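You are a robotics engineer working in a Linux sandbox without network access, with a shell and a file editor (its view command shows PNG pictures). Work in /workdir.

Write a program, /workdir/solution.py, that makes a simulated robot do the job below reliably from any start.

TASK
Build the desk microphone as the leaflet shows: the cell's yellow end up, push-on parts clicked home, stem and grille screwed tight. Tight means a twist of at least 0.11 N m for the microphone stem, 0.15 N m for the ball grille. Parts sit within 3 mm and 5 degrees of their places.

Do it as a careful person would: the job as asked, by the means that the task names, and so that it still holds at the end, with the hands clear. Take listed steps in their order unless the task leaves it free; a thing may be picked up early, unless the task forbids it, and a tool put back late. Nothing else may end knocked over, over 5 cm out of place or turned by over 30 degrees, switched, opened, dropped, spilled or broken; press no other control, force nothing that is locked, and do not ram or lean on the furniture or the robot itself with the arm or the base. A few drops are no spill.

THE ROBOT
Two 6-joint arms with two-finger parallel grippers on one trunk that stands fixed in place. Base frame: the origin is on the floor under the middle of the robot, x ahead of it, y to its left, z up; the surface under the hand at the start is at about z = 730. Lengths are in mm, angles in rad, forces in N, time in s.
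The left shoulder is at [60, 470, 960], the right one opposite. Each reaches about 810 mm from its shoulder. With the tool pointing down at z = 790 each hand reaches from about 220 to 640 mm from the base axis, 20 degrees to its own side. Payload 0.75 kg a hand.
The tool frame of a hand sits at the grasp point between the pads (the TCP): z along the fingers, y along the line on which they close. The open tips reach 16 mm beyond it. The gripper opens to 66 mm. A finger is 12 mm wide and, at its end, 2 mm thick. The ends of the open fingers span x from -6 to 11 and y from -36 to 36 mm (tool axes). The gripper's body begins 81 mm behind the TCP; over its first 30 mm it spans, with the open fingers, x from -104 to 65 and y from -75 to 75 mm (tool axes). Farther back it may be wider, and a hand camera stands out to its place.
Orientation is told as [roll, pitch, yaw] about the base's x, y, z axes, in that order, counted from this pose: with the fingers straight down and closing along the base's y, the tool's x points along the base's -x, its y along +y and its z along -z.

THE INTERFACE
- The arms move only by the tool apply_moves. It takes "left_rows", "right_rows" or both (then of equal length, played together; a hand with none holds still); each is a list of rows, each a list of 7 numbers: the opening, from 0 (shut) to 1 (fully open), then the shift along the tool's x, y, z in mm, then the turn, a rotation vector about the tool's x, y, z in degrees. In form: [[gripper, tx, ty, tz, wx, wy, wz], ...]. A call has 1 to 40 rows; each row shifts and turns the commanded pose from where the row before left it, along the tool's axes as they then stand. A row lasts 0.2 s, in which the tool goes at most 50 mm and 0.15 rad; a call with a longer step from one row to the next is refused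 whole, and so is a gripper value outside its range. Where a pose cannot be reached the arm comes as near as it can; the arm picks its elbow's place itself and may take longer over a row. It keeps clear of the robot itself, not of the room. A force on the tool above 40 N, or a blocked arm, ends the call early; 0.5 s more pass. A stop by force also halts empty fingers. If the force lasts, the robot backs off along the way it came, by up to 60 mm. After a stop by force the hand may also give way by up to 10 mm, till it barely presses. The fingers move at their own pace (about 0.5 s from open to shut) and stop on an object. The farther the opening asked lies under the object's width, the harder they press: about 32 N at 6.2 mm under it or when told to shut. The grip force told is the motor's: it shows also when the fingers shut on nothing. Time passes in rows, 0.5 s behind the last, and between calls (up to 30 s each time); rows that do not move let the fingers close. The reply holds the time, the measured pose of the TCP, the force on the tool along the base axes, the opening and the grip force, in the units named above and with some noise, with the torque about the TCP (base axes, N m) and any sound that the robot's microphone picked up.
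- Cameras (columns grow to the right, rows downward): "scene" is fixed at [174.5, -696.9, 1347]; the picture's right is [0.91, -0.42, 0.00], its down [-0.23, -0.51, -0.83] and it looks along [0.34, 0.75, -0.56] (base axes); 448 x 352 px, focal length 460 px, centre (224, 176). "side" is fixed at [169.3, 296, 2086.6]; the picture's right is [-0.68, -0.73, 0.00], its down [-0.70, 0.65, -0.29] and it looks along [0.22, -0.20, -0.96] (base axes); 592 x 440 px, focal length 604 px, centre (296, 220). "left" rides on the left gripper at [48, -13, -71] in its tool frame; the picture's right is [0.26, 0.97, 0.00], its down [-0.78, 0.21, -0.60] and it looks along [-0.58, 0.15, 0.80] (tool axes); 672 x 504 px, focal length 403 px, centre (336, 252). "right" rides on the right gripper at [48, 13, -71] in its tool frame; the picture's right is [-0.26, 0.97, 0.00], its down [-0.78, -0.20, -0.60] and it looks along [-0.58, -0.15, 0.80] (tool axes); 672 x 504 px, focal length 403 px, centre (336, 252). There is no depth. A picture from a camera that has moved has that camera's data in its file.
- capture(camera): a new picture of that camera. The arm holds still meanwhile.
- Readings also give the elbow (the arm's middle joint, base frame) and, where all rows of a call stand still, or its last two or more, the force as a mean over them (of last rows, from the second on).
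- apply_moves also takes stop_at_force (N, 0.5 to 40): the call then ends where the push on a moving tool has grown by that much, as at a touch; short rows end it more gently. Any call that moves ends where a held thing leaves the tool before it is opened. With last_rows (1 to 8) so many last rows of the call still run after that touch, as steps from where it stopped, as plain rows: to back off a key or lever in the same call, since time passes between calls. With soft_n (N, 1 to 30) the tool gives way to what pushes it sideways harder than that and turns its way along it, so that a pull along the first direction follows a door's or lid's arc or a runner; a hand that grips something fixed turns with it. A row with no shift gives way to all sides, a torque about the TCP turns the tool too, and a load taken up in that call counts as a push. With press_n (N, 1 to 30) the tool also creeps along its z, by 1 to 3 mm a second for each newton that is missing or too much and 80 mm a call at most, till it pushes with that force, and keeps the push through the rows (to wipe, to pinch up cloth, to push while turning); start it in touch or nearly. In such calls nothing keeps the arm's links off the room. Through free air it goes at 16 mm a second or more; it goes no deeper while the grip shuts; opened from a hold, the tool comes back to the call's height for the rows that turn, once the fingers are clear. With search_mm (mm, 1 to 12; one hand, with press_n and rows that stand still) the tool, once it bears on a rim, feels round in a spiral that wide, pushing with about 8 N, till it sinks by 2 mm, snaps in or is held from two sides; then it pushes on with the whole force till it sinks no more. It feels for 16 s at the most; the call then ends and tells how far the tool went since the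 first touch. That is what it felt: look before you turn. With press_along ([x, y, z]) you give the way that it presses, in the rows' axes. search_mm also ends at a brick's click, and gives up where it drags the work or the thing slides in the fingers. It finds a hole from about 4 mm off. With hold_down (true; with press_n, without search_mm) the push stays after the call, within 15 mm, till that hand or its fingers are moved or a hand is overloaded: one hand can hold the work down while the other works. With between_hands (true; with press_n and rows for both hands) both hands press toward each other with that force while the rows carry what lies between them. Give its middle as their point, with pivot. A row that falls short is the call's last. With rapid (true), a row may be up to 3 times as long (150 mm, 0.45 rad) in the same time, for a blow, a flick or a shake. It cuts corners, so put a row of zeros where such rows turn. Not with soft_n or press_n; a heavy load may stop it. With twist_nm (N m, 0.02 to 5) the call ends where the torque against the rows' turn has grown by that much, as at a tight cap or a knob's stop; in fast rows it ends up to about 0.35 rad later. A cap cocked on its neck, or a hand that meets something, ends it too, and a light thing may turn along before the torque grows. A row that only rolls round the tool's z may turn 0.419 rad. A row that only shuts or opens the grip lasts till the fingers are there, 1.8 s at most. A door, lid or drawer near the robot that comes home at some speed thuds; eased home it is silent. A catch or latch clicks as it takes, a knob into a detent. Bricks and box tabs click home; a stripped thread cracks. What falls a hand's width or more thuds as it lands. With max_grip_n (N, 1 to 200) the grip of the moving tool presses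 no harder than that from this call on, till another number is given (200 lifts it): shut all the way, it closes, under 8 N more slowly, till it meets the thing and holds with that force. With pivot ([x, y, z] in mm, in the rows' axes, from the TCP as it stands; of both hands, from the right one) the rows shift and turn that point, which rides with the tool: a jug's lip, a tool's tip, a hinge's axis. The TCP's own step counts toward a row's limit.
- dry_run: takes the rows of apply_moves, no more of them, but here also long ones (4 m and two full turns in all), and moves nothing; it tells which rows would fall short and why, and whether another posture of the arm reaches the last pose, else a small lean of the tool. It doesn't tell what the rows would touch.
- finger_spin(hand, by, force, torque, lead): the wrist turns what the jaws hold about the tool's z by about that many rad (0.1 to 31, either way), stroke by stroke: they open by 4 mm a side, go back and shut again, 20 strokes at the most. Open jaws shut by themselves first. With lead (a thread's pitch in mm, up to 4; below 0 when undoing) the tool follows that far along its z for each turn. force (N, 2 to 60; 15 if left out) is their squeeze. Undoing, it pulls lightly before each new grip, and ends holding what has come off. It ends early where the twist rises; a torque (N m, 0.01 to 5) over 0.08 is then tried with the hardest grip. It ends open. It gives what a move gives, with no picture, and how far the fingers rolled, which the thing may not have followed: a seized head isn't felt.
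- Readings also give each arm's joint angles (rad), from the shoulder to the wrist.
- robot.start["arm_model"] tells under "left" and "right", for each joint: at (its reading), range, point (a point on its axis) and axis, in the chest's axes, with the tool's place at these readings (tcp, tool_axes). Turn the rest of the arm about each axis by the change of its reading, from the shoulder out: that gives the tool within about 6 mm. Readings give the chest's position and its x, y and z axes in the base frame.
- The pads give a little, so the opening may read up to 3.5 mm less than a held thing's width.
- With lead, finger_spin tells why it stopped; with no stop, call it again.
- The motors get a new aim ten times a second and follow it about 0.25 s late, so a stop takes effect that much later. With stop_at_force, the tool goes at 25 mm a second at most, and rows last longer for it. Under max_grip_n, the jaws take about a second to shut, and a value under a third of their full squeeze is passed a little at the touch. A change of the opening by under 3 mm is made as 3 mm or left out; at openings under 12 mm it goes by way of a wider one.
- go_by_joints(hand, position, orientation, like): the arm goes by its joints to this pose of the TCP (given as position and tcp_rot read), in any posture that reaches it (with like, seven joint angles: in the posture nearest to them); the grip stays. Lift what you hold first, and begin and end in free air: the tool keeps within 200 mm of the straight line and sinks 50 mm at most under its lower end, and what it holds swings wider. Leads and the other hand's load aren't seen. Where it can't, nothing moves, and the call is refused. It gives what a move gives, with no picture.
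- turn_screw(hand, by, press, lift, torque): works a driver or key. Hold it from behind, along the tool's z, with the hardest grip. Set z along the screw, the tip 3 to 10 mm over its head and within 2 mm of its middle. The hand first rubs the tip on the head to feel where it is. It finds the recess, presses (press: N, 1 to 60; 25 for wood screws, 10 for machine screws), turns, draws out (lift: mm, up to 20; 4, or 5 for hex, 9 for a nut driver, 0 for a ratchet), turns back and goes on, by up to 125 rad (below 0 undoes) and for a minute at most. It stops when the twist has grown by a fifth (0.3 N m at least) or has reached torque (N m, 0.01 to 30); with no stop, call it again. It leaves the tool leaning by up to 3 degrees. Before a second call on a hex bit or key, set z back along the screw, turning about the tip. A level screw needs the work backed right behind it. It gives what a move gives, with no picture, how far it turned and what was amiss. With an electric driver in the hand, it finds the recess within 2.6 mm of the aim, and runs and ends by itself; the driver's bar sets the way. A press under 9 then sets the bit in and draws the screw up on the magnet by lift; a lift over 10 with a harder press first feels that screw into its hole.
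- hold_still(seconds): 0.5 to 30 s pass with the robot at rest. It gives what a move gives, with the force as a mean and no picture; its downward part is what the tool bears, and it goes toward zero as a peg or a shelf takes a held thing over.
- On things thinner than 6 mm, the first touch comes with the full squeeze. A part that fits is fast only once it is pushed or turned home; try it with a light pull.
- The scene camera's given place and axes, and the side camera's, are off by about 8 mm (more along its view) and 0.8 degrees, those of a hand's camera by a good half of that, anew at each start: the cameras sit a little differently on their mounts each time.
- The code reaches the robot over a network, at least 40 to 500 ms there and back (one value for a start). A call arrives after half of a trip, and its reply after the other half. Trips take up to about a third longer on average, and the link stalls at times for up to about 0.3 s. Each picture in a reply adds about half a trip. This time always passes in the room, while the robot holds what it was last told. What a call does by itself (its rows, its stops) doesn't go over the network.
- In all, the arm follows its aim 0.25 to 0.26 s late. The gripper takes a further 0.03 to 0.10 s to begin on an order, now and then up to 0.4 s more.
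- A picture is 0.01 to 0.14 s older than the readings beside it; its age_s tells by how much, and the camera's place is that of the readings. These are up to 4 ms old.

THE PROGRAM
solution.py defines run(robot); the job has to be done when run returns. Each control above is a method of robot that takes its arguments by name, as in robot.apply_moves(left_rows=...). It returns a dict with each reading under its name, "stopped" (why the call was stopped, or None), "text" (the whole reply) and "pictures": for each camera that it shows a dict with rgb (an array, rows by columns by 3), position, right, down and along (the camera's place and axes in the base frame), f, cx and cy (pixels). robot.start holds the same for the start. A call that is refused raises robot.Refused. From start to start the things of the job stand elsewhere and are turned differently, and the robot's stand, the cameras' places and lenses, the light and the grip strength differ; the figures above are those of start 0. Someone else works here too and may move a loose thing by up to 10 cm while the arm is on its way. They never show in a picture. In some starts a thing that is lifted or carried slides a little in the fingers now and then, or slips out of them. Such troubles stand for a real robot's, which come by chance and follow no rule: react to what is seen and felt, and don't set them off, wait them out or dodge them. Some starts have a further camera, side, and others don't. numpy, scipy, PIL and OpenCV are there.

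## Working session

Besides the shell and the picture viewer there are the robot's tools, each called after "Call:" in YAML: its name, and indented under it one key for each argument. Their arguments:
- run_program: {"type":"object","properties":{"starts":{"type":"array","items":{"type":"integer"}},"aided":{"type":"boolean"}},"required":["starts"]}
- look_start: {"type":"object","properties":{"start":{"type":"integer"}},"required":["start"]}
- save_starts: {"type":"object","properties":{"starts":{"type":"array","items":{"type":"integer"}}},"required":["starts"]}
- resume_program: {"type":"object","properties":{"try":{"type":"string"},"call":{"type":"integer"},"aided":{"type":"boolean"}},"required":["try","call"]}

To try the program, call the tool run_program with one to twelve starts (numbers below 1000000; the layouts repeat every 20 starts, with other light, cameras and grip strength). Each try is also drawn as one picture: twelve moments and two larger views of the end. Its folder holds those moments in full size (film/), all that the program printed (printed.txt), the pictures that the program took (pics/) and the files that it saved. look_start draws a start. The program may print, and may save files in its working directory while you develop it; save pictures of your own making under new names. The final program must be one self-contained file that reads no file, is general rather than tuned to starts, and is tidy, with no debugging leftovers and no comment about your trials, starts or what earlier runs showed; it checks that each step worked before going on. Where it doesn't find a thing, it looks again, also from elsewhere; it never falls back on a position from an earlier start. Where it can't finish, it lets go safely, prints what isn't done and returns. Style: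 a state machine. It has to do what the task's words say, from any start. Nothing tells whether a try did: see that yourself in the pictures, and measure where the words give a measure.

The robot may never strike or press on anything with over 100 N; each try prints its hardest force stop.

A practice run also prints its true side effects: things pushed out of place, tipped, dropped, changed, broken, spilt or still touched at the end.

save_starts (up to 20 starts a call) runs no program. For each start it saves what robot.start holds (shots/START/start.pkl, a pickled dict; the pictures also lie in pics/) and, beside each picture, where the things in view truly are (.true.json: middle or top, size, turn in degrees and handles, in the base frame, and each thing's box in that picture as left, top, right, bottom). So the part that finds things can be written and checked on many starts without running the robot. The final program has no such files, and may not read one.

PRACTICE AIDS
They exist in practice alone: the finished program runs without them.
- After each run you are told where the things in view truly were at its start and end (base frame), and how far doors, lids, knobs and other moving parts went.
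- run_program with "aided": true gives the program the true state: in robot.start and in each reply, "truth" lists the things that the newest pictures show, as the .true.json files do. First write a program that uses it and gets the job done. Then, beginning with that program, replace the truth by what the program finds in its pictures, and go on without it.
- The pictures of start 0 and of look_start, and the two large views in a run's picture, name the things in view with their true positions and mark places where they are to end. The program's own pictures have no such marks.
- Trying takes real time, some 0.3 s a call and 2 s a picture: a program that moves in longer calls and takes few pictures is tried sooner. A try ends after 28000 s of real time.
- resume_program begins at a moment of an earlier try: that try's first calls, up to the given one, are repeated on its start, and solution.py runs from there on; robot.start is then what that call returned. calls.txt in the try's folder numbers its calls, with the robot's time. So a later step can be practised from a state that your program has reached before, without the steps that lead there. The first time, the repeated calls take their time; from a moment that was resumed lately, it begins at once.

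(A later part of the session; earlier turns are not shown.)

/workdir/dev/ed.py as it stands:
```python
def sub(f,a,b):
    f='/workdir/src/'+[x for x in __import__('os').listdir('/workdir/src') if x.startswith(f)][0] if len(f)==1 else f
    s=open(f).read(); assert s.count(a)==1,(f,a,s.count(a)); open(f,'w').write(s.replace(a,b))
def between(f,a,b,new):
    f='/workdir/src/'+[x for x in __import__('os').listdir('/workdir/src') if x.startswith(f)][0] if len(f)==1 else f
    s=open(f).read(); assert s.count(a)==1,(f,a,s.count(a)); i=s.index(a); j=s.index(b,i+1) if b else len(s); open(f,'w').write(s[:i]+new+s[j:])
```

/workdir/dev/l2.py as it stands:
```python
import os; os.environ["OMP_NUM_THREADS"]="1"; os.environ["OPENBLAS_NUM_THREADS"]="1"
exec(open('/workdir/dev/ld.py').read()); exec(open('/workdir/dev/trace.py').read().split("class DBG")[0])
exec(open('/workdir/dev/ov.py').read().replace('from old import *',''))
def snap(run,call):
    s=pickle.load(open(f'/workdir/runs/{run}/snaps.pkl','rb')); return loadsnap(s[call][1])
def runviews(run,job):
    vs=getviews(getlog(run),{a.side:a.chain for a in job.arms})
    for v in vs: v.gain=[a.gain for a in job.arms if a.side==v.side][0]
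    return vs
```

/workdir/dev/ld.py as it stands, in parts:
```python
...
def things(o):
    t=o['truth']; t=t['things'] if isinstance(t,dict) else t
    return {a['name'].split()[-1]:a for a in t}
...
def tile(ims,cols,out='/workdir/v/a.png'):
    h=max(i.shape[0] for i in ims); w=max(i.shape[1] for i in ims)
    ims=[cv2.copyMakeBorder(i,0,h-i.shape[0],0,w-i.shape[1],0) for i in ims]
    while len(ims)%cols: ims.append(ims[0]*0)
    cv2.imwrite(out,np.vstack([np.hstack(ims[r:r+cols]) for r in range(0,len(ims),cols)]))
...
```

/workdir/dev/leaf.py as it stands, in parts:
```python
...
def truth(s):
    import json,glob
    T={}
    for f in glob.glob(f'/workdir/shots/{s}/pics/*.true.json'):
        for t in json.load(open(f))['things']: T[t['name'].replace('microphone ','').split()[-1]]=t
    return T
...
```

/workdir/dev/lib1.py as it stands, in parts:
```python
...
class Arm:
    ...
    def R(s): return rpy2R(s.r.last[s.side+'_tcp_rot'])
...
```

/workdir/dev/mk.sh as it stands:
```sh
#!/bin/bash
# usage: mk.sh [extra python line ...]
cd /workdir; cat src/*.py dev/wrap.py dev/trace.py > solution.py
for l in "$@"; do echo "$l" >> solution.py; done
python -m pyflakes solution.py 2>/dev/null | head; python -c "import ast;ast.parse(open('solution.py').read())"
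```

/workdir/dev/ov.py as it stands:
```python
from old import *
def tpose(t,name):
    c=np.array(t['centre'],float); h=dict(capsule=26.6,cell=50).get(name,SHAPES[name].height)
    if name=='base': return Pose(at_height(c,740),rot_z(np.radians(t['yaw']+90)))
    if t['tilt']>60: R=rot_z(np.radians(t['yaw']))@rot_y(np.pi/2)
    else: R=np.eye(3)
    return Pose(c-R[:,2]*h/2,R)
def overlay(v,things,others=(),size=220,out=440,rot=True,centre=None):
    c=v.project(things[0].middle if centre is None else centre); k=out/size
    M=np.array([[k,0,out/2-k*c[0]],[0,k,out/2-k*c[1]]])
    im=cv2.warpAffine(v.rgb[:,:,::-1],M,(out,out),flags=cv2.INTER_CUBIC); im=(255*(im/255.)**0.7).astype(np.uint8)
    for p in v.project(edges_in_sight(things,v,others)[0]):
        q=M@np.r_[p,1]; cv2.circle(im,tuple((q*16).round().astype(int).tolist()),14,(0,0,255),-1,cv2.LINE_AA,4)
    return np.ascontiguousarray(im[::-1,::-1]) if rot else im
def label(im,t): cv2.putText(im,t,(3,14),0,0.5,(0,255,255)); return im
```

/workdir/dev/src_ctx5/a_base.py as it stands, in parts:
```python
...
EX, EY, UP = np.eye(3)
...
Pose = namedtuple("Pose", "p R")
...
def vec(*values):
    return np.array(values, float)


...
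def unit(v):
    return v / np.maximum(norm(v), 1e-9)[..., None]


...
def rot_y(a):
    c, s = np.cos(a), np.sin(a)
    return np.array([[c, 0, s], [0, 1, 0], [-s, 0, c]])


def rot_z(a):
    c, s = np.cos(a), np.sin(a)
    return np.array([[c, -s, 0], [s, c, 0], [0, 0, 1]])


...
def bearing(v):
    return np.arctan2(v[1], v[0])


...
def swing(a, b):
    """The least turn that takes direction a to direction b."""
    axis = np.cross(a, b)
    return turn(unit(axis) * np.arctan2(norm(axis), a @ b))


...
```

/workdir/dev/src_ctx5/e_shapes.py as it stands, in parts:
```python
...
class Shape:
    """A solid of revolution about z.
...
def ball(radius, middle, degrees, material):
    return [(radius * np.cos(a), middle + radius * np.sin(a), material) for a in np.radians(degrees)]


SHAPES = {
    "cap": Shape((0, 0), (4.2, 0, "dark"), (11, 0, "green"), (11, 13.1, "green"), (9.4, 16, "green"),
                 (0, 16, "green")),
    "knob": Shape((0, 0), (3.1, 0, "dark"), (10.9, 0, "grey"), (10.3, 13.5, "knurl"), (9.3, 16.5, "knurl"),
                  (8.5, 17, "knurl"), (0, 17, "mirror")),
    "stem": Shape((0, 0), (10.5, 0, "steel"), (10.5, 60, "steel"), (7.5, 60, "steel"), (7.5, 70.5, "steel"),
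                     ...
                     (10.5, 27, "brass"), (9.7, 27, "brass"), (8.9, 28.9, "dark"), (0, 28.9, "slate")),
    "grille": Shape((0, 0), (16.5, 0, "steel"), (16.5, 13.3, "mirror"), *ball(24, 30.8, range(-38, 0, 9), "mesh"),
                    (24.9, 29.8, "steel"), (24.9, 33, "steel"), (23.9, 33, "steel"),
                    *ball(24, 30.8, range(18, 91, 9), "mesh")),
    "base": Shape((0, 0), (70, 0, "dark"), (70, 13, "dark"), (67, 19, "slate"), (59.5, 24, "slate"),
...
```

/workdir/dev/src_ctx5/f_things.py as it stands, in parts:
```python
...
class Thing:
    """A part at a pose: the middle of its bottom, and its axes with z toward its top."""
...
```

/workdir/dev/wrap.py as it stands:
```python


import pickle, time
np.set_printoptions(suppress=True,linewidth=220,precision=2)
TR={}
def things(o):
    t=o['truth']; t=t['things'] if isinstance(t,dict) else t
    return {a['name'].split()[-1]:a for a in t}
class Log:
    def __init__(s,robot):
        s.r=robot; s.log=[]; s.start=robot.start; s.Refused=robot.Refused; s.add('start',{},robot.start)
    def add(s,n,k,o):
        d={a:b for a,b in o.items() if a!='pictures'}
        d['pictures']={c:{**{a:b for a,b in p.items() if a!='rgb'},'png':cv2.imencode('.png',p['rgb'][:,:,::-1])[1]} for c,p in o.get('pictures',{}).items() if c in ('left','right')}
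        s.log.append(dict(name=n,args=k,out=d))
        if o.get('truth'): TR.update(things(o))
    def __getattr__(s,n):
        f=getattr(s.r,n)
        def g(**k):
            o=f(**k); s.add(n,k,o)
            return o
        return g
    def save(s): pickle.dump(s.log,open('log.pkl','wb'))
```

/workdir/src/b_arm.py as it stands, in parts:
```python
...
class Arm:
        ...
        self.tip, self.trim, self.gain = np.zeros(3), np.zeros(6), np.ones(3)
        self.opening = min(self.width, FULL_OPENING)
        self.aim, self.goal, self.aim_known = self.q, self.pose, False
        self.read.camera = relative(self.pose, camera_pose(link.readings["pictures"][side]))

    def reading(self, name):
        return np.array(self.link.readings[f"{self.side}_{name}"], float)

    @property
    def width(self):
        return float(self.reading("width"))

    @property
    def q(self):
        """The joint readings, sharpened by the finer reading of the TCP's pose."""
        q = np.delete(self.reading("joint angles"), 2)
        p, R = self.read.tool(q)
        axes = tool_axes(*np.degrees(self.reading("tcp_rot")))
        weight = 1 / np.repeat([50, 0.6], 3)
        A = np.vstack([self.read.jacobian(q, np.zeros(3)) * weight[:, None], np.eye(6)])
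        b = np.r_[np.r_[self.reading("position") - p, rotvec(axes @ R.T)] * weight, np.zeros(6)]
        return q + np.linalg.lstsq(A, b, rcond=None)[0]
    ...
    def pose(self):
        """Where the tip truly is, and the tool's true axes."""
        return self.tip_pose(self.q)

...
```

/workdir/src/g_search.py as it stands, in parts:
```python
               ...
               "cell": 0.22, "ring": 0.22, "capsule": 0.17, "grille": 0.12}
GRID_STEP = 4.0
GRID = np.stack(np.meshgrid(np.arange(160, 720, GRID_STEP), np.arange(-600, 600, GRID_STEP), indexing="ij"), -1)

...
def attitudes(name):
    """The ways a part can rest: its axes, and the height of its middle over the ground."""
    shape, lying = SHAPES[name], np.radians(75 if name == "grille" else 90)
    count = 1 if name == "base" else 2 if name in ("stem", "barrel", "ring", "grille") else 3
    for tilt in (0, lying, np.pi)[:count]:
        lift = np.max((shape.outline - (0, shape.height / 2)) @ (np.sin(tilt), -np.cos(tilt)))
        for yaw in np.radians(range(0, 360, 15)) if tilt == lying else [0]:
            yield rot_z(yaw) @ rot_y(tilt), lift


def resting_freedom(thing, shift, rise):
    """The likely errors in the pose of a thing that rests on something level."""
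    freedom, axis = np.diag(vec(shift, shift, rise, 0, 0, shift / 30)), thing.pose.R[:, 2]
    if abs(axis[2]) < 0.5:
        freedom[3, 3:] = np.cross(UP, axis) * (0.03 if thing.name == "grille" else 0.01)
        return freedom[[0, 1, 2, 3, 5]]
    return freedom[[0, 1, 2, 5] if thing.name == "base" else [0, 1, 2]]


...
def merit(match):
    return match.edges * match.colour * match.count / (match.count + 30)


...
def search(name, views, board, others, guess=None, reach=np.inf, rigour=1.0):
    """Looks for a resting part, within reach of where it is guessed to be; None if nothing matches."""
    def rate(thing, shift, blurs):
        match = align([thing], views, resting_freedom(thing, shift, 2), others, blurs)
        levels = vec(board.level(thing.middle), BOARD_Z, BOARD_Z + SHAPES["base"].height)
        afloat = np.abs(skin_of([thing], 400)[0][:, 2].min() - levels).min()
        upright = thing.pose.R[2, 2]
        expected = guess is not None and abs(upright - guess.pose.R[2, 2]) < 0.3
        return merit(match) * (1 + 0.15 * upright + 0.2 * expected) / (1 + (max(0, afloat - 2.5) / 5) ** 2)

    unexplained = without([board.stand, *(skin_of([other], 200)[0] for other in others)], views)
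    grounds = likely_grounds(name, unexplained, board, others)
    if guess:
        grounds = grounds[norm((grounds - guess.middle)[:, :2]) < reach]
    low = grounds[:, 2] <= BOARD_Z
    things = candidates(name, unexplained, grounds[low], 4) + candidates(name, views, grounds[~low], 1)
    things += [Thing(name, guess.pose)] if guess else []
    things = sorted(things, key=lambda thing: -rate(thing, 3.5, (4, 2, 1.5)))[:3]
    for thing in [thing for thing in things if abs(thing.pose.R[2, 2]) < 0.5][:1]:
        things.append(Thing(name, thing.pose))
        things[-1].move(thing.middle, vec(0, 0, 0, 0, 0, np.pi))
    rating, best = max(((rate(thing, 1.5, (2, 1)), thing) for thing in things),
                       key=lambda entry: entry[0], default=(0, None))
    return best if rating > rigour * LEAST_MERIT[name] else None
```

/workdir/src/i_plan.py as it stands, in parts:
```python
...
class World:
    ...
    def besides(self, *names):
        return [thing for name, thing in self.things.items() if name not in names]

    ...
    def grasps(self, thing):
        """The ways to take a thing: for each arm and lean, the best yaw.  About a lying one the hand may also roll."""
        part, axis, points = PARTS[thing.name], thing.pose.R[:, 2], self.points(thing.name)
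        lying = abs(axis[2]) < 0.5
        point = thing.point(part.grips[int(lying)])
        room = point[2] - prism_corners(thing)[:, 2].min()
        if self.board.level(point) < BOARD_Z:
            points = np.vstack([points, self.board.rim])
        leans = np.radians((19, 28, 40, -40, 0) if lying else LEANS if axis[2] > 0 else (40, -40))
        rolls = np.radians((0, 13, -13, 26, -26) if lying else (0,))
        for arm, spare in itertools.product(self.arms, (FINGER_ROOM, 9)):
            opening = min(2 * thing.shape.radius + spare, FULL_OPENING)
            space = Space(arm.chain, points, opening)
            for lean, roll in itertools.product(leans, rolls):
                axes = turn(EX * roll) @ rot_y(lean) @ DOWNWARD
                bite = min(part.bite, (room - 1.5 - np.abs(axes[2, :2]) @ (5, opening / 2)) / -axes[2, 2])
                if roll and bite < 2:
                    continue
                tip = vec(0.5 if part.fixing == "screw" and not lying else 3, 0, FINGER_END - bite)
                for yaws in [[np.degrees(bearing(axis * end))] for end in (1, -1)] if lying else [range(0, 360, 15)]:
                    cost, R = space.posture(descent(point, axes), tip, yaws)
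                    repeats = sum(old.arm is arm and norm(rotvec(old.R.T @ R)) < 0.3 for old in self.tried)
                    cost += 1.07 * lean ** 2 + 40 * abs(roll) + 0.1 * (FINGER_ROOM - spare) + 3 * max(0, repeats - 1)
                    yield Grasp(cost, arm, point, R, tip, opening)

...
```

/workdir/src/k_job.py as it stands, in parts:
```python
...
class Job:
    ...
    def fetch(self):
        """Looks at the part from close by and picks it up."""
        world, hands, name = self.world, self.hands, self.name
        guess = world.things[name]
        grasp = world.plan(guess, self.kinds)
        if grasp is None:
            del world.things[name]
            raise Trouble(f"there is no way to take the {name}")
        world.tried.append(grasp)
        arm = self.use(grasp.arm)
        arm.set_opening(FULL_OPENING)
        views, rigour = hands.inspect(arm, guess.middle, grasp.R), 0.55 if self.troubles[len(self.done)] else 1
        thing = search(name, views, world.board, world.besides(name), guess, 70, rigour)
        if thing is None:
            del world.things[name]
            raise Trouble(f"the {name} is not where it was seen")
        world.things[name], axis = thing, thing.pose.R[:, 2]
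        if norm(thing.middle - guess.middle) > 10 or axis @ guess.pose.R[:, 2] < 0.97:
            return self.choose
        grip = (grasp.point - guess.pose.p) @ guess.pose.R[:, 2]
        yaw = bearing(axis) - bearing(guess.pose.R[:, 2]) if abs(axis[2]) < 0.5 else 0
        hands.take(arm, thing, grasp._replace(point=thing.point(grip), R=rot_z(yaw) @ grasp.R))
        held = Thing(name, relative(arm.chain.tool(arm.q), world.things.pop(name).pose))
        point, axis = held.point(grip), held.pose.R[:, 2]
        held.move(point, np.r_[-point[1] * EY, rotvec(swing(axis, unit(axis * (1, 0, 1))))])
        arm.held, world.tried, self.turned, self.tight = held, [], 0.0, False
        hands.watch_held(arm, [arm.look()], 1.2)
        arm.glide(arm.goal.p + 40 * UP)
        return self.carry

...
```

View /workdir/v/a.png

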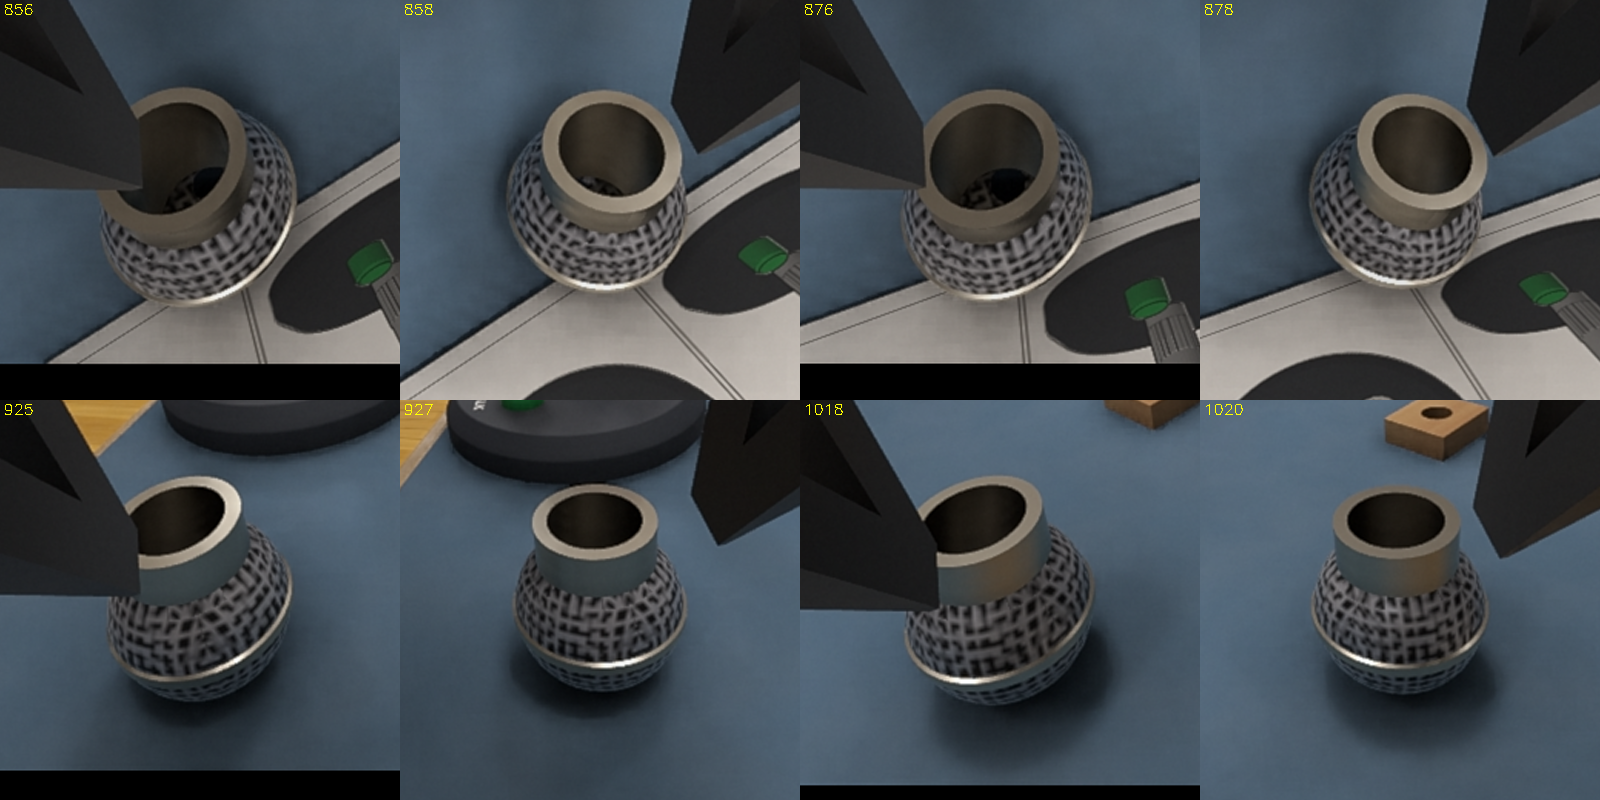

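```bash
cd /workdir; cp -r src dev/src_ctx6; cat > /tmp/e1.py <<'E'
exec(open('/workdir/dev/ed.py').read())
sub('e','''    "grille": Shape((0, 0), (16.5, 0, "steel"), (16.5, 13.3, "mirror"), *ball(24, 30.8, range(-38, 0, 9), "mesh"),
                    (24.9, 29.8, "steel"), (24.9, 33, "steel"), (23.9, 33, "steel"),
                    *ball(24, 30.8, range(18, 91, 9), "mesh")),''','''    "grille": Shape((0, 0), (12.7, 0, "dark"), (16.5, 0, "steel"), (16.5, 13.3, "mirror"),
                    *ball(24, 30.8, range(-38, 0, 9), "mesh"), (24.9, 29.8, "steel"), (24.9, 33, "steel"),
                    (23.9, 33, "steel"), *ball(24, 30.8, range(18, 91, 9), "mesh")),''')
sub('f','''    @property
    def pieces(self):''','''    @property
    def lying(self):
        return abs(self.pose.R[2, 2]) < 0.98

    @property
    def pieces(self):''')
sub('g','''GRID_STEP = 4.0
''','''RESTING_TILTS = {"base": (0,), "stem": (0, 90), "barrel": (0, 90), "ring": (0, 90), "grille": (0, 75, 115, 150, 180)}
GRID_STEP = 4.0
''')
between('g','    shape, lying = SHAPES[name], np.radians(75','            yield rot_z(yaw) @ rot_y(tilt), lift','''    shape = SHAPES[name]
    for tilt in np.radians(RESTING_TILTS.get(name, (0, 90, 180))):
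        lift = np.max((shape.outline - (0, shape.height / 2)) @ (np.sin(tilt), -np.cos(tilt)))
        for yaw in np.radians(range(0, 360, 15 if tilt < 2 else 30)) if np.sin(tilt) > 0.1 else [0]:
''')
sub('g','''    if abs(axis[2]) < 0.5:
        freedom[3, 3:] = np''','''    if thing.name == "grille" and axis[2] < 0:      # on its ball it rests any way round
        return np.diag(vec(shift, shift, rise, shift / 25, shift / 25, shift / 25))
    if thing.lying:
        freedom[3, 3:] = np''')
sub('g','[thing for thing in things if abs(thing.pose.R[2, 2]) < 0.5][:1]','[thing for thing in things if thing.lying][:1]')
sub('i','''        lying = abs(axis[2]) < 0.5
''','''        lying = thing.lying
''')
sub('k','if abs(axis[2]) < 0.5 else 0','if thing.lying else 0')
E
cat dev/ed.py; python /tmp/e1.py; sed -n '/^def attitudes/,/^def leaning/p' src/g_search.py
cat > /tmp/u2.py <<'E'
exec(open('/workdir/dev/l2.py').read())
run='056_start63'
ims=[]
al=align
def align(things,*a,**k):
    m=al(things,*a,**k); print('   ',things[0].middle,things[0].pose.R[:,2],f'e{m.edges:.2f} c{m.colour:.2f} m{merit(m):.2f}'); return m
for lo,hi in ((805,810),(828,853),(853,858),(858,863),(873,878),(878,883),(922,927),(1015,1020)):
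    job=snap(run,lo); vs=[v for v in runviews(run,job) if lo<v.i<=hi]; w=job.world
    t=time.time()
    th=search('grille',vs,w.board,w.besides('grille'),w.things.get('grille'),70 if hi-lo<9 else np.inf)
    T=vs[-1].truth['grille']
    print(lo,None if th is None else (th.middle,round(np.degrees(np.arccos(th.pose.R[2,2]))),round(np.degrees(bearing(th.pose.R[:,2])))),T['centre'],T['tilt'],T['yaw'],round(time.time()-t,1))
    if th and hi-lo<9: ims.append(label(overlay(vs[-1],[th],size=260,out=400),str(hi)))
tile(ims,4)
E
python /tmp/u2.py
```

```text
def sub(f,a,b):
    f='/workdir/src/'+[x for x in __import__('os').listdir('/workdir/src') if x.startswith(f)][0] if len(f)==1 else f
    s=open(f).read(); assert s.count(a)==1,(f,a,s.count(a)); open(f,'w').write(s.replace(a,b))
def between(f,a,b,new):
    f='/workdir/src/'+[x for x in __import__('os').listdir('/workdir/src') if x.startswith(f)][0] if len(f)==1 else f
    s=open(f).read(); assert s.count(a)==1,(f,a,s.count(a)); i=s.index(a); j=s.index(b,i+1) if b else len(s); open(f,'w').write(s[:i]+new+s[j:])
def attitudes(name):
    """The ways a part can rest: its axes, and the height of its middle over the ground."""
    shape = SHAPES[name]
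    for tilt in np.radians(RESTING_TILTS.get(name, (0, 90, 180))):
        lift = np.max((shape.outline - (0, shape.height / 2)) @ (np.sin(tilt), -np.cos(tilt)))
        for yaw in np.radians(range(0, 360, 15 if tilt < 2 else 30)) if np.sin(tilt) > 0.1 else [0]:
            yield rot_z(yaw) @ rot_y(tilt), lift


def resting_freedom(thing, shift, rise):
    """The likely errors in the pose of a thing that rests on something level."""
    freedom, axis = np.diag(vec(shift, shift, rise, 0, 0, shift / 30)), thing.pose.R[:, 2]
    if thing.name == "grille" and axis[2] < 0:      # on its ball it rests any way round
        return np.diag(vec(shift, shift, rise, shift / 25, shift / 25, shift / 25))
    if thing.lying:
        freedom[3, 3:] = np.cross(UP, axis) * (0.03 if thing.name == "grille" else 0.01)
        return freedom[[0, 1, 2, 3, 5]]
    return freedom[[0, 1, 2, 5] if thing.name == "base" else [0, 1, 2]]


def leaning_freedom(thing, shift, play):
    [ 549.6 -271.1  769. ] [0. 0. 1.] e0.33 c0.92 m0.28
    [ 573.4 -282.   761.2] [0. 0. 1.] e0.04 c0.80 m0.03
    [ 559.6 -277.4  765. ] [-0.8  0.5  0.3] e0.36 c0.92 m0.29
    [ 557.9 -279.5  765.7] [-0.6  0.7  0.3] e0.36 c0.90 m0.29
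    [ 559.2 -275.7  765.2] [-0.9 -0.4  0.3] e0.16 c0.88 m0.13
    [ 560.4 -275.3  767.2] [-1.  -0.  -0.3] e0.20 c0.78 m0.14
    [ 557.8 -278.7  767.2] [-0.  -0.5 -0.9] e0.16 c0.60 m0.09
    [ 556.6 -277.1  767.2] [ 0.4  0.  -0.9] e0.18 c0.56 m0.09
    [ 560.1 -277.8  765.5] [-0.3  0.2 -0.9] e0.14 c0.64 m0.08
    [ 556.2 -275.6  767. ] [ 0.5 -0.2 -0.8] e0.19 c0.57 m0.10
    [ 549.6 -271.1  769. ] [0. 0. 1.] e0.33 c0.92 m0.28
    [ 549.6 -270.9  769.3] [0. 0. 1.] e0.33 c0.92 m0.27
    [ 549.6 -271.   769.3] [0. 0. 1.] e0.33 c0.92 m0.27
    [ 559.3 -277.2  764.9] [-0.8  0.5  0.4] e0.36 c0.94 m0.30
    [ 556.8 -276.   760.6] [ 0.8 -0.5  0.3] e0.17 c0.74 m0.12
805 (array([ 549.6, -271. ,  769.3]), 0, 0) [556.0, -270.0, 768.0] 0 96.0 2.0
    [ 570.9 -169.6  770.7] [0. 0. 1.] e0.15 c0.61 m0.08
    [ 574.2 -200.5  770.4] [0. 0. 1.] e-0.04 c0.71 m-0.03
    [ 543.2 -191.8  768.3] [0. 0. 1.] e0.02 c0.22 m0.00
    [ 572.6 -164.5  762.5] [-0.6 -0.7  0.3] e0.23 c0.55 m0.11
    [ 580.6 -174.3  770.4] [-0.2 -0.8 -0.6] e0.11 c0.74 m0.07
    [ 565.4 -171.7  763.3] [-0.8 -0.3 -0.4] e0.16 c0.56 m0.08
    [ 571.2 -173.8  762. ] [-0.6  0.8  0.2] e0.27 c0.62 m0.15
    [ 569.1 -169.8  764.6] [ 0.4 -0.1 -0.9] e0.41 c0.75 m0.27
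    [ 570.2 -167.7  765.8] [-0.5 -0.5 -0.7] e0.21 c0.61 m0.12
    [ 567.5 -172.7  766.7] [-0.1  0.6 -0.8] e0.23 c0.46 m0.09
    [ 552.  -174.4  769.7] [ 0.7  0.3 -0.6] e0.12 c0.43 m0.05
    [286.1  38.1 790.6] [0. 0. 1.] e0.08 c0.90 m0.06
    [288.1  47.5 784.4] [-0.8 -0.6  0.3] e0.06 c0.89 m0.05
    [337.1  -9.9 792.6] [ 0.1  0.4 -0.9] e0.03 c0.55 m0.01
    [ 569.  -169.6  765.3] [ 0.4 -0.1 -0.9] e0.43 c0.75 m0.28
    [ 571.3 -173.8  761.7] [-0.6  0.8  0.3] e0.28 c0.62 m0.15
    [ 573.  -164.7  762. ] [-0.6 -0.7  0.3] e0.21 c0.56 m0.10
    [ 570.2 -170.6  766.2] [-0.5  0.1 -0.9] e0.21 c0.49 m0.09
828 (array([ 569. , -169.6,  765.3]), 155, -18) [575.0, -168.0, 767.0] 151 -171.0 6.1
    [ 571.  -170.1  766. ] [0. 0. 1.] e0.26 c0.60 m0.14
    [ 593.7 -193.3  770. ] [0. 0. 1.] e0.04 c0.80 m0.02
    [ 592.4 -144.6  768.4] [0. 0. 1.] e0.07 c0.79 m0.05
    [ 569.2 -170.7  767.8] [ 0.4 -0.2 -0.9] e0.36 c0.90 m0.29
    [ 568.5 -148.6  768.3] [ 0.4  0.7 -0.5] e0.14 c0.54 m0.07
    [ 574.1 -171.3  765.3] [-1.   0.1  0.3] e0.15 c0.65 m0.09
    [ 573.3 -191.8  766.8] [ 0.5 -0.7 -0.5] e0.04 c0.64 m0.02
    [ 569.5 -169.   768.3] [ 0.5 -0.1 -0.9] e0.37 c0.86 m0.29
    [ 568.2 -170.3  768.1] [ 0.4 -0.1 -0.9] e0.35 c0.89 m0.28
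    [ 566.5 -163.3  764.2] [ 0.3  0.1 -0.9] e0.29 c0.84 m0.22
    [ 567.5 -169.1  764.5] [-0.5  0.2 -0.9] e0.19 c0.37 m0.07
    [ 575.1 -170.1  760.6] [-0.9  0.4  0.3] e0.15 c0.70 m0.09
    [ 569.4 -170.6  767.8] [ 0.4 -0.2 -0.9] e0.34 c0.91 m0.28
    [ 569.5 -169.1  768.7] [ 0.5 -0.1 -0.9] e0.36 c0.87 m0.29
    [ 568.3 -170.1  768.4] [ 0.4 -0.1 -0.9] e0.33 c0.88 m0.27
    [ 567.3 -169.5  765.4] [-0.5  0.2 -0.9] e0.18 c0.39 m0.06
853 (array([ 569.5, -169.1,  768.7]), 152, -11) [575.0, -168.0, 767.0] 151 -171.0 2.3
    [ 566.9 -170.2  763.8] [0. 0. 1.] e0.22 c0.46 m0.09
    [ 582.7 -200.   771.5] [0. 0. 1.] e0.00 c0.80 m0.00
    [ 547.  -170.7  766.7] [0. 0. 1.] e0.13 c0.22 m0.03
    [ 568.  -171.4  765.5] [ 0.9 -0.  -0.4] e0.19 c0.61 m0.10
    [ 571.3 -168.9  764.8] [-0.3 -0.8 -0.6] e0.14 c0.53 m0.07
    [ 576.9 -176.9  767. ] [ 0.9 -0.4  0.2] e0.10 c0.59 m0.06
    [ 573.1 -155.4  771.1] [ 0.5  0.5 -0.7] e0.11 c0.64 m0.06
    [ 568.5 -170.5  767.7] [ 0.5 -0.1 -0.9] e0.38 c0.67 m0.23
    [ 570.  -171.2  767.7] [-0.5  0.4 -0.8] e0.15 c0.52 m0.07
    [ 549.8 -165.1  769.2] [ 0.1  0.1 -1. ] e0.20 c0.46 m0.08
    [ 568.7 -170.   767.2] [ 0.4 -0.1 -0.9] e0.36 c0.67 m0.22
    [ 575.5 -173.   767.3] [0. 0. 1.] e0.14 c0.51 m0.06
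    [ 568.5 -170.1  767.6] [ 0.5 -0.1 -0.9] e0.37 c0.67 m0.22
    [ 568.9 -170.2  767. ] [ 0.4 -0.1 -0.9] e0.36 c0.67 m0.22
    [ 567.5 -170.7  763.1] [0. 0. 1.] e0.23 c0.45 m0.10
    [ 570.1 -170.9  767.7] [-0.4  0.2 -0.9] e0.16 c0.50 m0.07
858 (array([ 568.5, -170.1,  767.6]), 151, -17) [575.0, -168.0, 767.0] 151 -171.0 2.3
    [ 568.4 -169.2  770.2] [0. 0. 1.] e0.27 c0.55 m0.13
    [ 592.4 -195.   768.3] [0. 0. 1.] e0.01 c0.82 m0.01
    [ 570.  -166.3  766.2] [0. 0. 1.] e0.26 c0.57 m0.13
    [ 570.2 -170.6  767.5] [ 0.5 -0.2 -0.8] e0.34 c0.88 m0.27
    [ 571.7 -170.9  764.3] [-0.9 -0.4  0.3] e0.15 c0.61 m0.08
    [ 577.1 -191.4  764.1] [ 0.6 -0.8 -0.3] e0.05 c0.67 m0.03
    [ 578.4 -140.7  765.6] [ 0.6  0.7 -0.4] e0.03 c0.66 m0.02
    [ 568.5 -171.   767.5] [ 0.4 -0.2 -0.9] e0.36 c0.93 m0.31
    [ 564.1 -171.1  765.1] [ 0.3 -0.2 -0.9] e0.33 c0.83 m0.25
    [ 562.9 -157.5  768.5] [ 0.2  0.4 -0.9] e0.19 c0.65 m0.11
    [ 583.1 -167.7  766. ] [-0.5 -0.5 -0.7] e0.03 c0.76 m0.02
    [ 572.1 -172.1  765.6] [-1.   0.1  0.3] e0.13 c0.66 m0.08
    [ 568.4 -171.   767.5] [ 0.4 -0.2 -0.9] e0.34 c0.93 m0.29
    [ 569.2 -170.7  767.9] [ 0.5 -0.2 -0.9] e0.34 c0.94 m0.29
    [ 564.3 -171.   764.2] [ 0.3 -0.2 -0.9] e0.31 c0.84 m0.24
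    [ 566.5 -170.7  768.8] [-0.5  0.2 -0.9] e0.18 c0.38 m0.06
873 (array([ 568.4, -171. ,  767.5]), 153, -21) [575.0, -168.0, 767.0] 151 -171.0 2.3
    [ 558.2 -166.7  763. ] [0. 0. 1.] e0.18 c0.39 m0.06
    [ 576.5 -190.9  770.5] [0. 0. 1.] e0.08 c0.65 m0.05
    [ 534.8 -155.4  768.3] [0. 0. 1.] e0.08 c0.23 m0.02
    [ 568.8 -170.1  767.7] [ 0.5 -0.2 -0.9] e0.42 c0.80 m0.30
    [ 554.3 -160.9  764.2] [ 0.8 -0.4 -0.4] e0.09 c0.64 m0.05
    [ 576.9 -171.9  768.5] [ 1.  -0.2  0.2] e0.23 c0.66 m0.14
    [ 560.4 -151.7  766.6] [ 0.9  0.4 -0.3] e0.05 c0.58 m0.02
    [ 572.5 -169.4  766.2] [-0.5 -0.2 -0.8] e0.15 c0.50 m0.07
    [ 542.7 -137.5  766.8] [ 0.6 -0.  -0.8] e0.05 c0.48 m0.02
    [ 568.4 -169.8  767.6] [ 0.4 -0.1 -0.9] e0.40 c0.83 m0.30
    [ 568.3 -169.8  767.8] [ 0.5 -0.1 -0.9] e0.41 c0.82 m0.31
    [ 572.5 -171.3  772.2] [0. 0. 1.] e0.14 c0.56 m0.07
    [ 568.7 -170.2  767.9] [ 0.5 -0.2 -0.9] e0.38 c0.82 m0.29
    [ 568.8 -170.3  767.6] [ 0.5 -0.2 -0.9] e0.40 c0.81 m0.29
    [ 568.2 -169.5  768. ] [ 0.4 -0.1 -0.9] e0.37 c0.82 m0.28
    [ 570.7 -169.   768.3] [-0.5  0.2 -0.9] e0.17 c0.55 m0.08
878 (array([ 568.8, -170.3,  767.6]), 151, -20) [575.0, -168.0, 767.0] 151 -171.0 2.3
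    [ 373.9 -121.1  763.3] [0. 0. 1.] e0.30 c0.63 m0.17
    [ 375.9 -138.4  766.8] [0. 0. 1.] e0.15 c0.38 m0.05
    [ 374.2 -122.   764.2] [0. 0. 1.] e0.28 c0.65 m0.16
    [359.8 -69.9 767.6] [-0.2  0.9 -0.4] e0.09 c0.63 m0.05
    [ 371.9 -119.1  763.4] [-0.4  0.9  0.2] e0.17 c0.55 m0.08
    [ 372.1 -124.   760.8] [-0.1 -1.   0.3] e0.18 c0.57 m0.09
    [ 372.9 -113.   768. ] [-0.4 -0.7 -0.6] e0.10 c0.64 m0.05
    [ 373.4 -121.9  769.1] [-0. -0. -1.] e0.41 c0.92 m0.34
    [ 371.9 -117.2  766.9] [-0.  0. -1.] e0.43 c0.97 m0.38
    [ 388.1 -147.1  767.1] [-0.   0.6 -0.8] e0.02 c0.42 m0.01
    [ 374.5 -114.2  765.5] [ 0.2  0.1 -1. ] e0.24 c0.86 m0.19
    [ 373.9 -121.   763.4] [-0.  0.  1.] e0.28 c0.64 m0.16
    [ 372.5 -117.4  767.3] [-0.   0.1 -1. ] e0.41 c0.96 m0.36
    [ 373.5 -121.9  769.2] [-0. -0. -1.] e0.38 c0.91 m0.32
    [ 373.8 -121.2  761.4] [0. 0. 1.] e0.33 c0.67 m0.20
922 (array([ 372.5, -117.4,  767.3]), 177, 109) [378.0, -118.0, 768.0] 180 -8.0 2.1
    [ 327.3 -119.1  761.6] [0. 0. 1.] e0.30 c0.65 m0.17
    [ 333.4 -120.9  767.9] [0. 0. 1.] e0.16 c0.64 m0.09
    [ 305.5 -108.3  766.9] [0. 0. 1.] e0.12 c0.34 m0.04
    [ 326.6 -119.9  762. ] [ 0.8 -0.5  0.3] e0.16 c0.56 m0.08
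    [ 317.2 -112.   763.8] [ 0.8 -0.5 -0.4] e0.09 c0.63 m0.05
    [ 331.  -121.4  762. ] [-0.9  0.4  0.3] e0.18 c0.64 m0.10
    [ 333.7 -122.   767.4] [-0.9  0.1 -0.4] e0.12 c0.64 m0.07
    [ 330.3 -121.1  767.2] [ 0. -0. -1.] e0.46 c0.96 m0.41
    [ 302.  -104.3  764.9] [ 0.4 -0.4 -0.8] e0.04 c0.53 m0.02
    [ 330.3 -120.7  767.2] [ 0.  0. -1.] e0.44 c0.93 m0.37
    [ 342.3 -135.7  767.3] [ 0.3 -0.5 -0.8] e0.15 c0.76 m0.10
    [ 328.2 -120.7  759.7] [-0.  0.  1.] e0.31 c0.66 m0.18
    [ 330.2 -120.9  767.3] [ 0. -0. -1.] e0.43 c0.96 m0.38
    [ 330.3 -121.8  766.9] [ 0. -0. -1.] e0.44 c0.90 m0.36
    [ 327.6 -119.3  760.9] [0. 0. 1.] e0.30 c0.65 m0.18
1015 (array([ 330.2, -120.9,  767.3]), 178, -8) [335.0, -119.0, 768.0] 180 -128.0 2.1
```

```bash
cd /workdir; cat /tmp/g3.py; ls runs | tail -40; cat > /tmp/u3.py <<'E'
exec(open('/workdir/dev/l2.py').read())
run='056_start63'
job=snap(run,805); vs=[v for v in runviews(run,job) if 805<v.i<=810]; w=job.world
ims=[]
for mid,ax in (((549.6,-271,769.3),(0,0,1)),((559.3,-277.2,764.9),(-0.8,0.5,0.36))):
    ax=unit(vec(*ax)); t=Thing('grille',Pose(vec(*mid)-ax*27.4,swing(UP,ax)))
    print(align([t],vs,resting_freedom(t,1.5,2),w.besides('grille'),(2,1)))
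    ims+=[overlay(v,[t],size=260,out=400) for v in vs]
tile(ims,4)
E
python /tmp/u3.py
```

```text
exec(open('/workdir/dev/l2.py').read())
import sys,re
for n in sys.argv[1:]:
  res=[]
  for c in loadsnap(open(f'/workdir/dev/close_{n}.pkl','rb').read()):
    for v in c['views']: v.fields={}
    t=search(n,c['views'],c['board'],c['others'],c['guess'],70)
    m=re.search(r'search \w+ \[([^\]]*)\] ax \[([^\]]*)\]',c['line'])
    old=(vec(*map(float,m[1].split())),vec(*map(float,m[2].split()))) if m else None
    if t is None: 
        print(n,c['run'],c['a'],'NONE',old,c['true'],norm(c['guess'].middle-c['true']).round()); continue
    ok=(abs(t.pose.R[2,2])>0.9)==(c['tilt']<45 or c['tilt']>135) and norm(t.middle-c['true'])<12
    res.append(merit(align([t],c['views'],resting_freedom(t,.1,.1),c['others'],(1,))))
    if not ok or old is None or norm(old[0]-t.middle)>4.5: print(n,c['run'],c['a'],'ok' if ok else 'WRONG',t.middle,t.pose.R[:,2],'old',*(old or ()),'true',c['true'],c['tilt'])
    for v in c['views']: v.fields={}; v.__dict__.pop('tones',None)
  print(n,'merit',np.array2string(np.percentile(res,[0,10,50,100]),precision=2))
043_start48
043_start63
043_start74
043_start79
044_start101
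044_start102
044_start103
044_start104
044_start105
044_start106
044_start107
045_start105
046_start105
046_start62
046_start66
047_start62
048_start108
048_start109
048_start110
048_start111
048_start112
048_start113
048_start114
049_start115
049_start116
049_start117
049_start118
049_start119
049_start120
049_start125
050_start117
050_start119
051_start117
052_start119
053_start117
054_start117
055_start117
056_start117
056_start119
056_start63
Match(edges=np.float64(0.32800578689279036), colour=np.float64(0.923318474477679), count=268)
Match(edges=np.float64(0.38590529063106505), colour=np.float64(0.9467960000104101), count=192)
```

View /workdir/v/a.png

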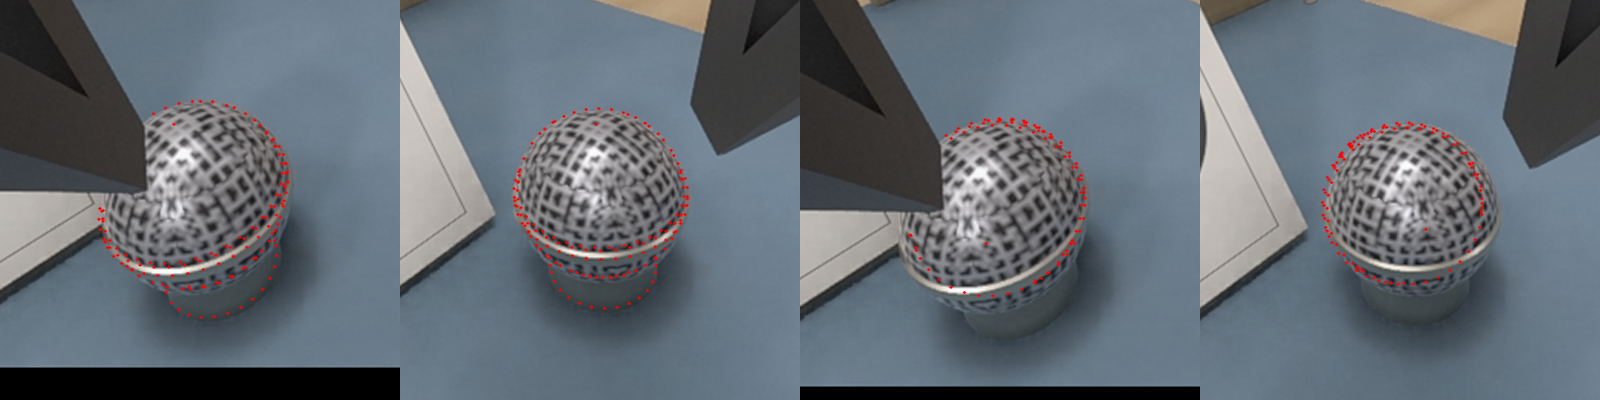

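```bash
cd /workdir; timeout 550 python /tmp/g3.py grille; cat dev/fuzz.py
```

```text
grille 034_start12 211 NONE None [552.0, -191.0, 768.0] 208.0
grille 034_start12 316 NONE None [552.0, -191.0, 768.0] 208.0
grille 037_start21 705 ok [ 313.8 -235.3  769.1] [0. 0. 1.] old [ 314.9 -236.4  759.8] [-0.4  0.9  0.3] true [315.0, -235.0, 768.0] 0
grille 037_start21 711 ok [ 313.7 -235.4  769.3] [0. 0. 1.] old [ 315.  -236.6  758.5] [-0.4  0.8  0.3] true [315.0, -235.0, 768.0] 0
grille 037_start27 635 ok [300.2 -22.2 769.3] [0. 0. 1.] old [308.5 -17.8 765.6] [-0.8 -0.5  0.5] true [297.0, -23.0, 768.0] 0
grille 038_start15 60 NONE None [315.0, -41.0, 768.0] 87.0
grille 039_start18 652 ok [ 315.  -246.8  768.6] [0. 0. 1.] old [ 317.7 -253.   766. ] [-0.4  0.8  0.5] true [311.0, -247.0, 768.0] 0
grille 039_start18 662 ok [ 314.9 -246.5  768.8] [0. 0. 1.] old [ 316.3 -252.4  766. ] [-0.2  0.8  0.6] true [311.0, -247.0, 768.0] 0
grille 039_start18 672 ok [ 314.4 -245.7  769. ] [0. 0. 1.] old [ 315.9 -251.1  764.4] [0. 0. 1.] true [311.0, -247.0, 768.0] 0
grille 039_start23 772 ok [ 548.9 -271.5  768.2] [0. 0. 1.] old [ 558.3 -277.8  763.6] [-0.8  0.5  0.5] true [556.0, -270.0, 768.0] 0
grille merit [0.2  0.24 0.26 0.37]
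exec(open('/workdir/dev/l2.py').read())
exec(open('/workdir/dev/plansim.py').read().replace('from ov import *','').split('def carry')[0].replace("B.points = np","B.stand=sheet_points(B.leaflet[0], sheet); B.points = np"))
class Fail(Exception): pass
def scramble(W,rng):
    for n in PARTS:
        t=W.things[n]; start=t.pose
        for k in range(30):
            t.pose=start
            big=rng.random()<0.3
            d=rng.normal(0,3,2)+(big*rng.uniform(0,100)*unit(rng.normal(size=2)))
            yaw=rng.uniform(-np.pi,np.pi) if (big or rng.random()<0.3) else 0
            if n=='cell' and not big: pass
            t.move(t.middle,np.r_[d,0,0,0,yaw])
            pts=skin_of([t],100)[0]
            if W.board.inset[grid_cell(pts)].min()>8 and cKDTree(W.points(n)[:,:2]).query(pts[:,:2])[0].min()>14 and norm((t.middle-W.things['base'].middle)[:2])>80: break
        else: t.pose=start
def go(W,arm,q):
    if np.abs(q-arm.q).max()>0.02: W.space(arm).route(arm.q,q,left_or_mirrored(arm,*PARK))
    arm.q=q
def park(W,arm): go(W,arm,left_or_mirrored(arm,*PARK))
class H(Hands):
    def travel(s,arm,q): go(s.world,arm,q)
def J(arm,p,R,tip):
    q=arm.chain.joints(p-R@tip,R)
    if not within_limits(q,0.03): raise Trouble('cannot reach')
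    return q
FA.look=lambda s:1
def carry(W,n,kinds,rng,log):
    t=W.things[n]; g=W.plan(t,kinds); h=H(W)
    if g is None: raise Fail(f'no plan {n} at {t.middle} ax {t.pose.R[:,2]}')
    a=g.arm; park(W,W.partner(a)); a.width=66; h.inspect(a,t.middle,g.R); a.width=g.opening
    go(W,a,J(a,g.point+UP*(prism_corners(t)[:,2].max()-g.point[2]+28),g.R,g.tip))
    held=Thing(n,relative(Pose(g.point-g.R@g.tip,g.R),t.pose)); del W.things[n]
    held.move(g.tip,np.r_[rng.normal(0,1),0,rng.normal(0,1),0,rng.normal(0,0.02),0])
    a.held=held; a.width=2*t.shape.radius; a.q=J(a,g.point+40*UP,g.R,g.tip)
    pl=W.destination(a,held,g.tip,kinds)
    if pl.kind is None: raise Fail(f'no place {n}')
    log.append(f'{n}:{a.side[0]}{np.degrees(np.arccos(-g.R[2,2])):.0f}>{pl.kind}'+(f'{pl.point[:2].round()}' if pl.kind!='seat' else '')+f' c{g.cost:.1f}')
    if pl.kind=='seat':
        part=PARTS[n]
        h.inspect(a,W.seat(n,part.meets).p,pl.R,vec(8, 32, max(held.pose.p[2], FINGER_END) + 45))
        go(W,a,J(a,W.seat(n,part.meets).p+26*UP,pl.R,held.pose.p)); a.held=None; W.mount(n)
        a.width+=18; a.q=J(a,pl.point+UP*(W.things[n].point(SHAPES[n].height)[2]+part.rests-part.home+32-pl.point[2]),pl.R,g.tip)
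        return pl.kind,a
    go(W,a,J(a,pl.point+40*UP,pl.R,g.tip)); a.held=None; W.used.append((n,pl.point))
    t=Thing(n,placed(Pose(pl.point-pl.R@g.tip,pl.R),held.pose))
    t.move(t.middle,np.r_[rng.normal(0,3,2),0,rotvec(swing(t.pose.R[:,2],UP if pl.kind=='stand' else unit(at_height(t.pose.R[:,2],0))))])
    t.move(t.middle,vec(0,0,740-skin_of([t],400)[0][:,2].min(),0,0,0))
    W.things[n]=t; a.width+=18; a.q=J(a,pl.point+UP*(prism_corners(t)[:,2].max()+32-pl.point[2]),pl.R,g.tip)
    return pl.kind,a
def sim(s,seed,log):
    rng=np.random.default_rng([s,seed]); W=truth_world(s); sim.W=W
    for a in W.arms: a.chain=Chain(a.side,rng.normal(size=17)*ERROR_SPREAD*0.5); a.q=left_or_mirrored(a,*PARK)
    scramble(W,rng); W.choose_berth(); h=H(W)
    log.append(f'{W.stud[:2].round()}->{W.berth[:2].round()} {W.builder.side}')
    if norm((W.berth-W.stud)[:2])>22:
        for k in range(9):
            n=W.blocker()
            if not n: break
            carry(W,n,('stand','lay'),rng,log)
        else: raise Fail('blocker loop')
        lane=np.linspace(W.stud,at_height(W.berth,W.stud[2]),3)+4*UP
        g=W.reach(lane,vec(3,0,FINGER_END),30,W.arms,without=W.fitted); a=g.arm; park(W,W.partner(a)); a.width=66; h.inspect(a,W.stud,g.R)
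        a.width=30; go(W,a,J(a,W.stud+39*UP,g.R,g.tip))
        W.shift_assembly(W.berth-W.stud+rng.normal(0,3,3)); W.things['base'].move(W.stud,vec(0,0,0,0,0,rng.uniform(-.6,.6)))
        a.q=J(a,W.stud+45*UP,g.R,g.tip); a.width=66; h.inspect(a,W.things['base'].middle,g.R,EMPTY_SIGHT+vec(-15,0,50)); log.append('DRAG')
    for n in PARTS:
        part=PARTS[n]
        for k in range(5):
            r,a=carry(W,n,('seat','stand','lay'),rng,log)
            if r=='seat': break
        else: raise Fail(f'loop {n}')
        if n=='stem': W.berth=W.stud
        t=W.things[n]
        if n=='grille':
            hold=W.partner(W.builder); park(W,W.builder); tip=vec(2,0,2); point=W.things['barrel'].point(32)
            cost,R=Space(hold.chain,W.points(axis=point),66).posture([Pose(point,tool_axes(pitch=-82))],tip,range(0,360,10))
            if cost==np.inf: raise Fail('no hold')
            hold.width=66; h.inspect(hold,point,R,vec(-5,25,85)); go(W,hold,J(hold,point-55*R[:,2],R,tip)); hold.q=J(hold,point,R,tip); hold.width=31
            a=W.builder; g=W.reach([t.point(part.grips[0])],vec(.5,0,FINGER_END-part.bite),2*t.shape.radius+FINGER_ROOM,[a],[0])
            a.width=66; h.inspect(a,t.point(part.grips[0]),g.R); go(W,a,J(a,g.point+52*UP,g.R,g.tip))
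            hold.q=J(hold,point-65*R[:,2],R,tip); hold.width=66
        park(W,W.partner(a)); top=t.point(SHAPES[n].height)
        g=W.reach([top+40*UP],vec(3,0,FINGER_END),66,[a]); a.width=66; h.inspect(a,top-12*UP,g.R)
        if part.fixing!='screw':
            sh={"barrel":61,"ring":11}.get(n); W.reach([t.point(sh or SHAPES[n].height)],vec(3,0,FINGER_END),40 if sh else 0,[a])
    for a in W.arms:
        park(W,W.partner(a)); target=W.things['barrel'].point(20); a.width=66
        h.inspect(a,target,tool_axes(pitch=-20,yaw=np.degrees(bearing(target-a.chain.shoulder))),vec(-85,30,125))
    for a in W.arms: park(W,a)
if __name__=='__main__':
  import traceback
  for s,seed in eval(sys.argv[1]):
    log=[]; t0=time.time()
    try: sim(s,seed,log); print(s,seed,'ok',len(log),f'{time.time()-t0:.0f}s',*(log if len(log)>16 or len(sys.argv)>2 else ()),flush=True)
    except Exception as e: print(s,seed,'FAIL',repr(e),'@',[x.name+':'+str(x.lineno) for x in traceback.extract_tb(e.__traceback__)[1:]],' | '.join(log),flush=True)
```

```bash
cd /workdir; dev/mk.sh "RESUME=('056_start63',922)"; awk 'length>120' src/*.py
```

```text
(no output)
```

Call:
resume_program:
  try: "056_start63"
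  call: 922
  aided: true

```text
start 63: the program ran to its end; ended at 1711 s after 236 calls; force stops 0; side effects: none; picture: runs/057_start63/film.png
truly, at the start (base frame, mm): microphone cell middle [360.0, -150.0, 765.0], turned 176.0 degrees; channel colour ring middle [468.0, -262.0, 745.0], turned 94.0 degrees; gain wheel knob middle [487.0, 57.0, 748.0], turned -53.0 degrees; talk button cap middle [364.0, -74.0, 748.0], turned 66.0 degrees; microphone stem middle [353.0, 307.0, 750.0], turned -121.0 degrees; microphone barrel middle [442.0, 128.0, 756.0], turned 8.0 degrees; ball grille middle [556.0, -270.0, 768.0], turned 96.0 degrees; microphone capsule middle [510.0, -390.0, 753.0], turned -26.0 degrees; microphone base middle [473.0, -50.0, 758.0], turned -90.0 degrees; microphone work board middle [528.0, -50.0, 750.0], turned -90.0 degrees
truly, at the end (base frame, mm): microphone cell middle [360.0, 51.0, 893.0], turned -99.0 degrees; channel colour ring middle [358.0, 51.0, 889.0], turned -36.0 degrees; gain wheel knob middle [309.0, 70.0, 774.0], turned -159.0 degrees; talk button cap middle [319.0, 15.0, 773.0], turned 116.0 degrees; microphone stem middle [359.0, 50.0, 800.0], turned 8.0 degrees; microphone barrel middle [359.0, 51.0, 868.0], turned 118.0 degrees; ball grille middle [359.0, 51.0, 922.0], turned 162.0 degrees
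The microphone is built.
```

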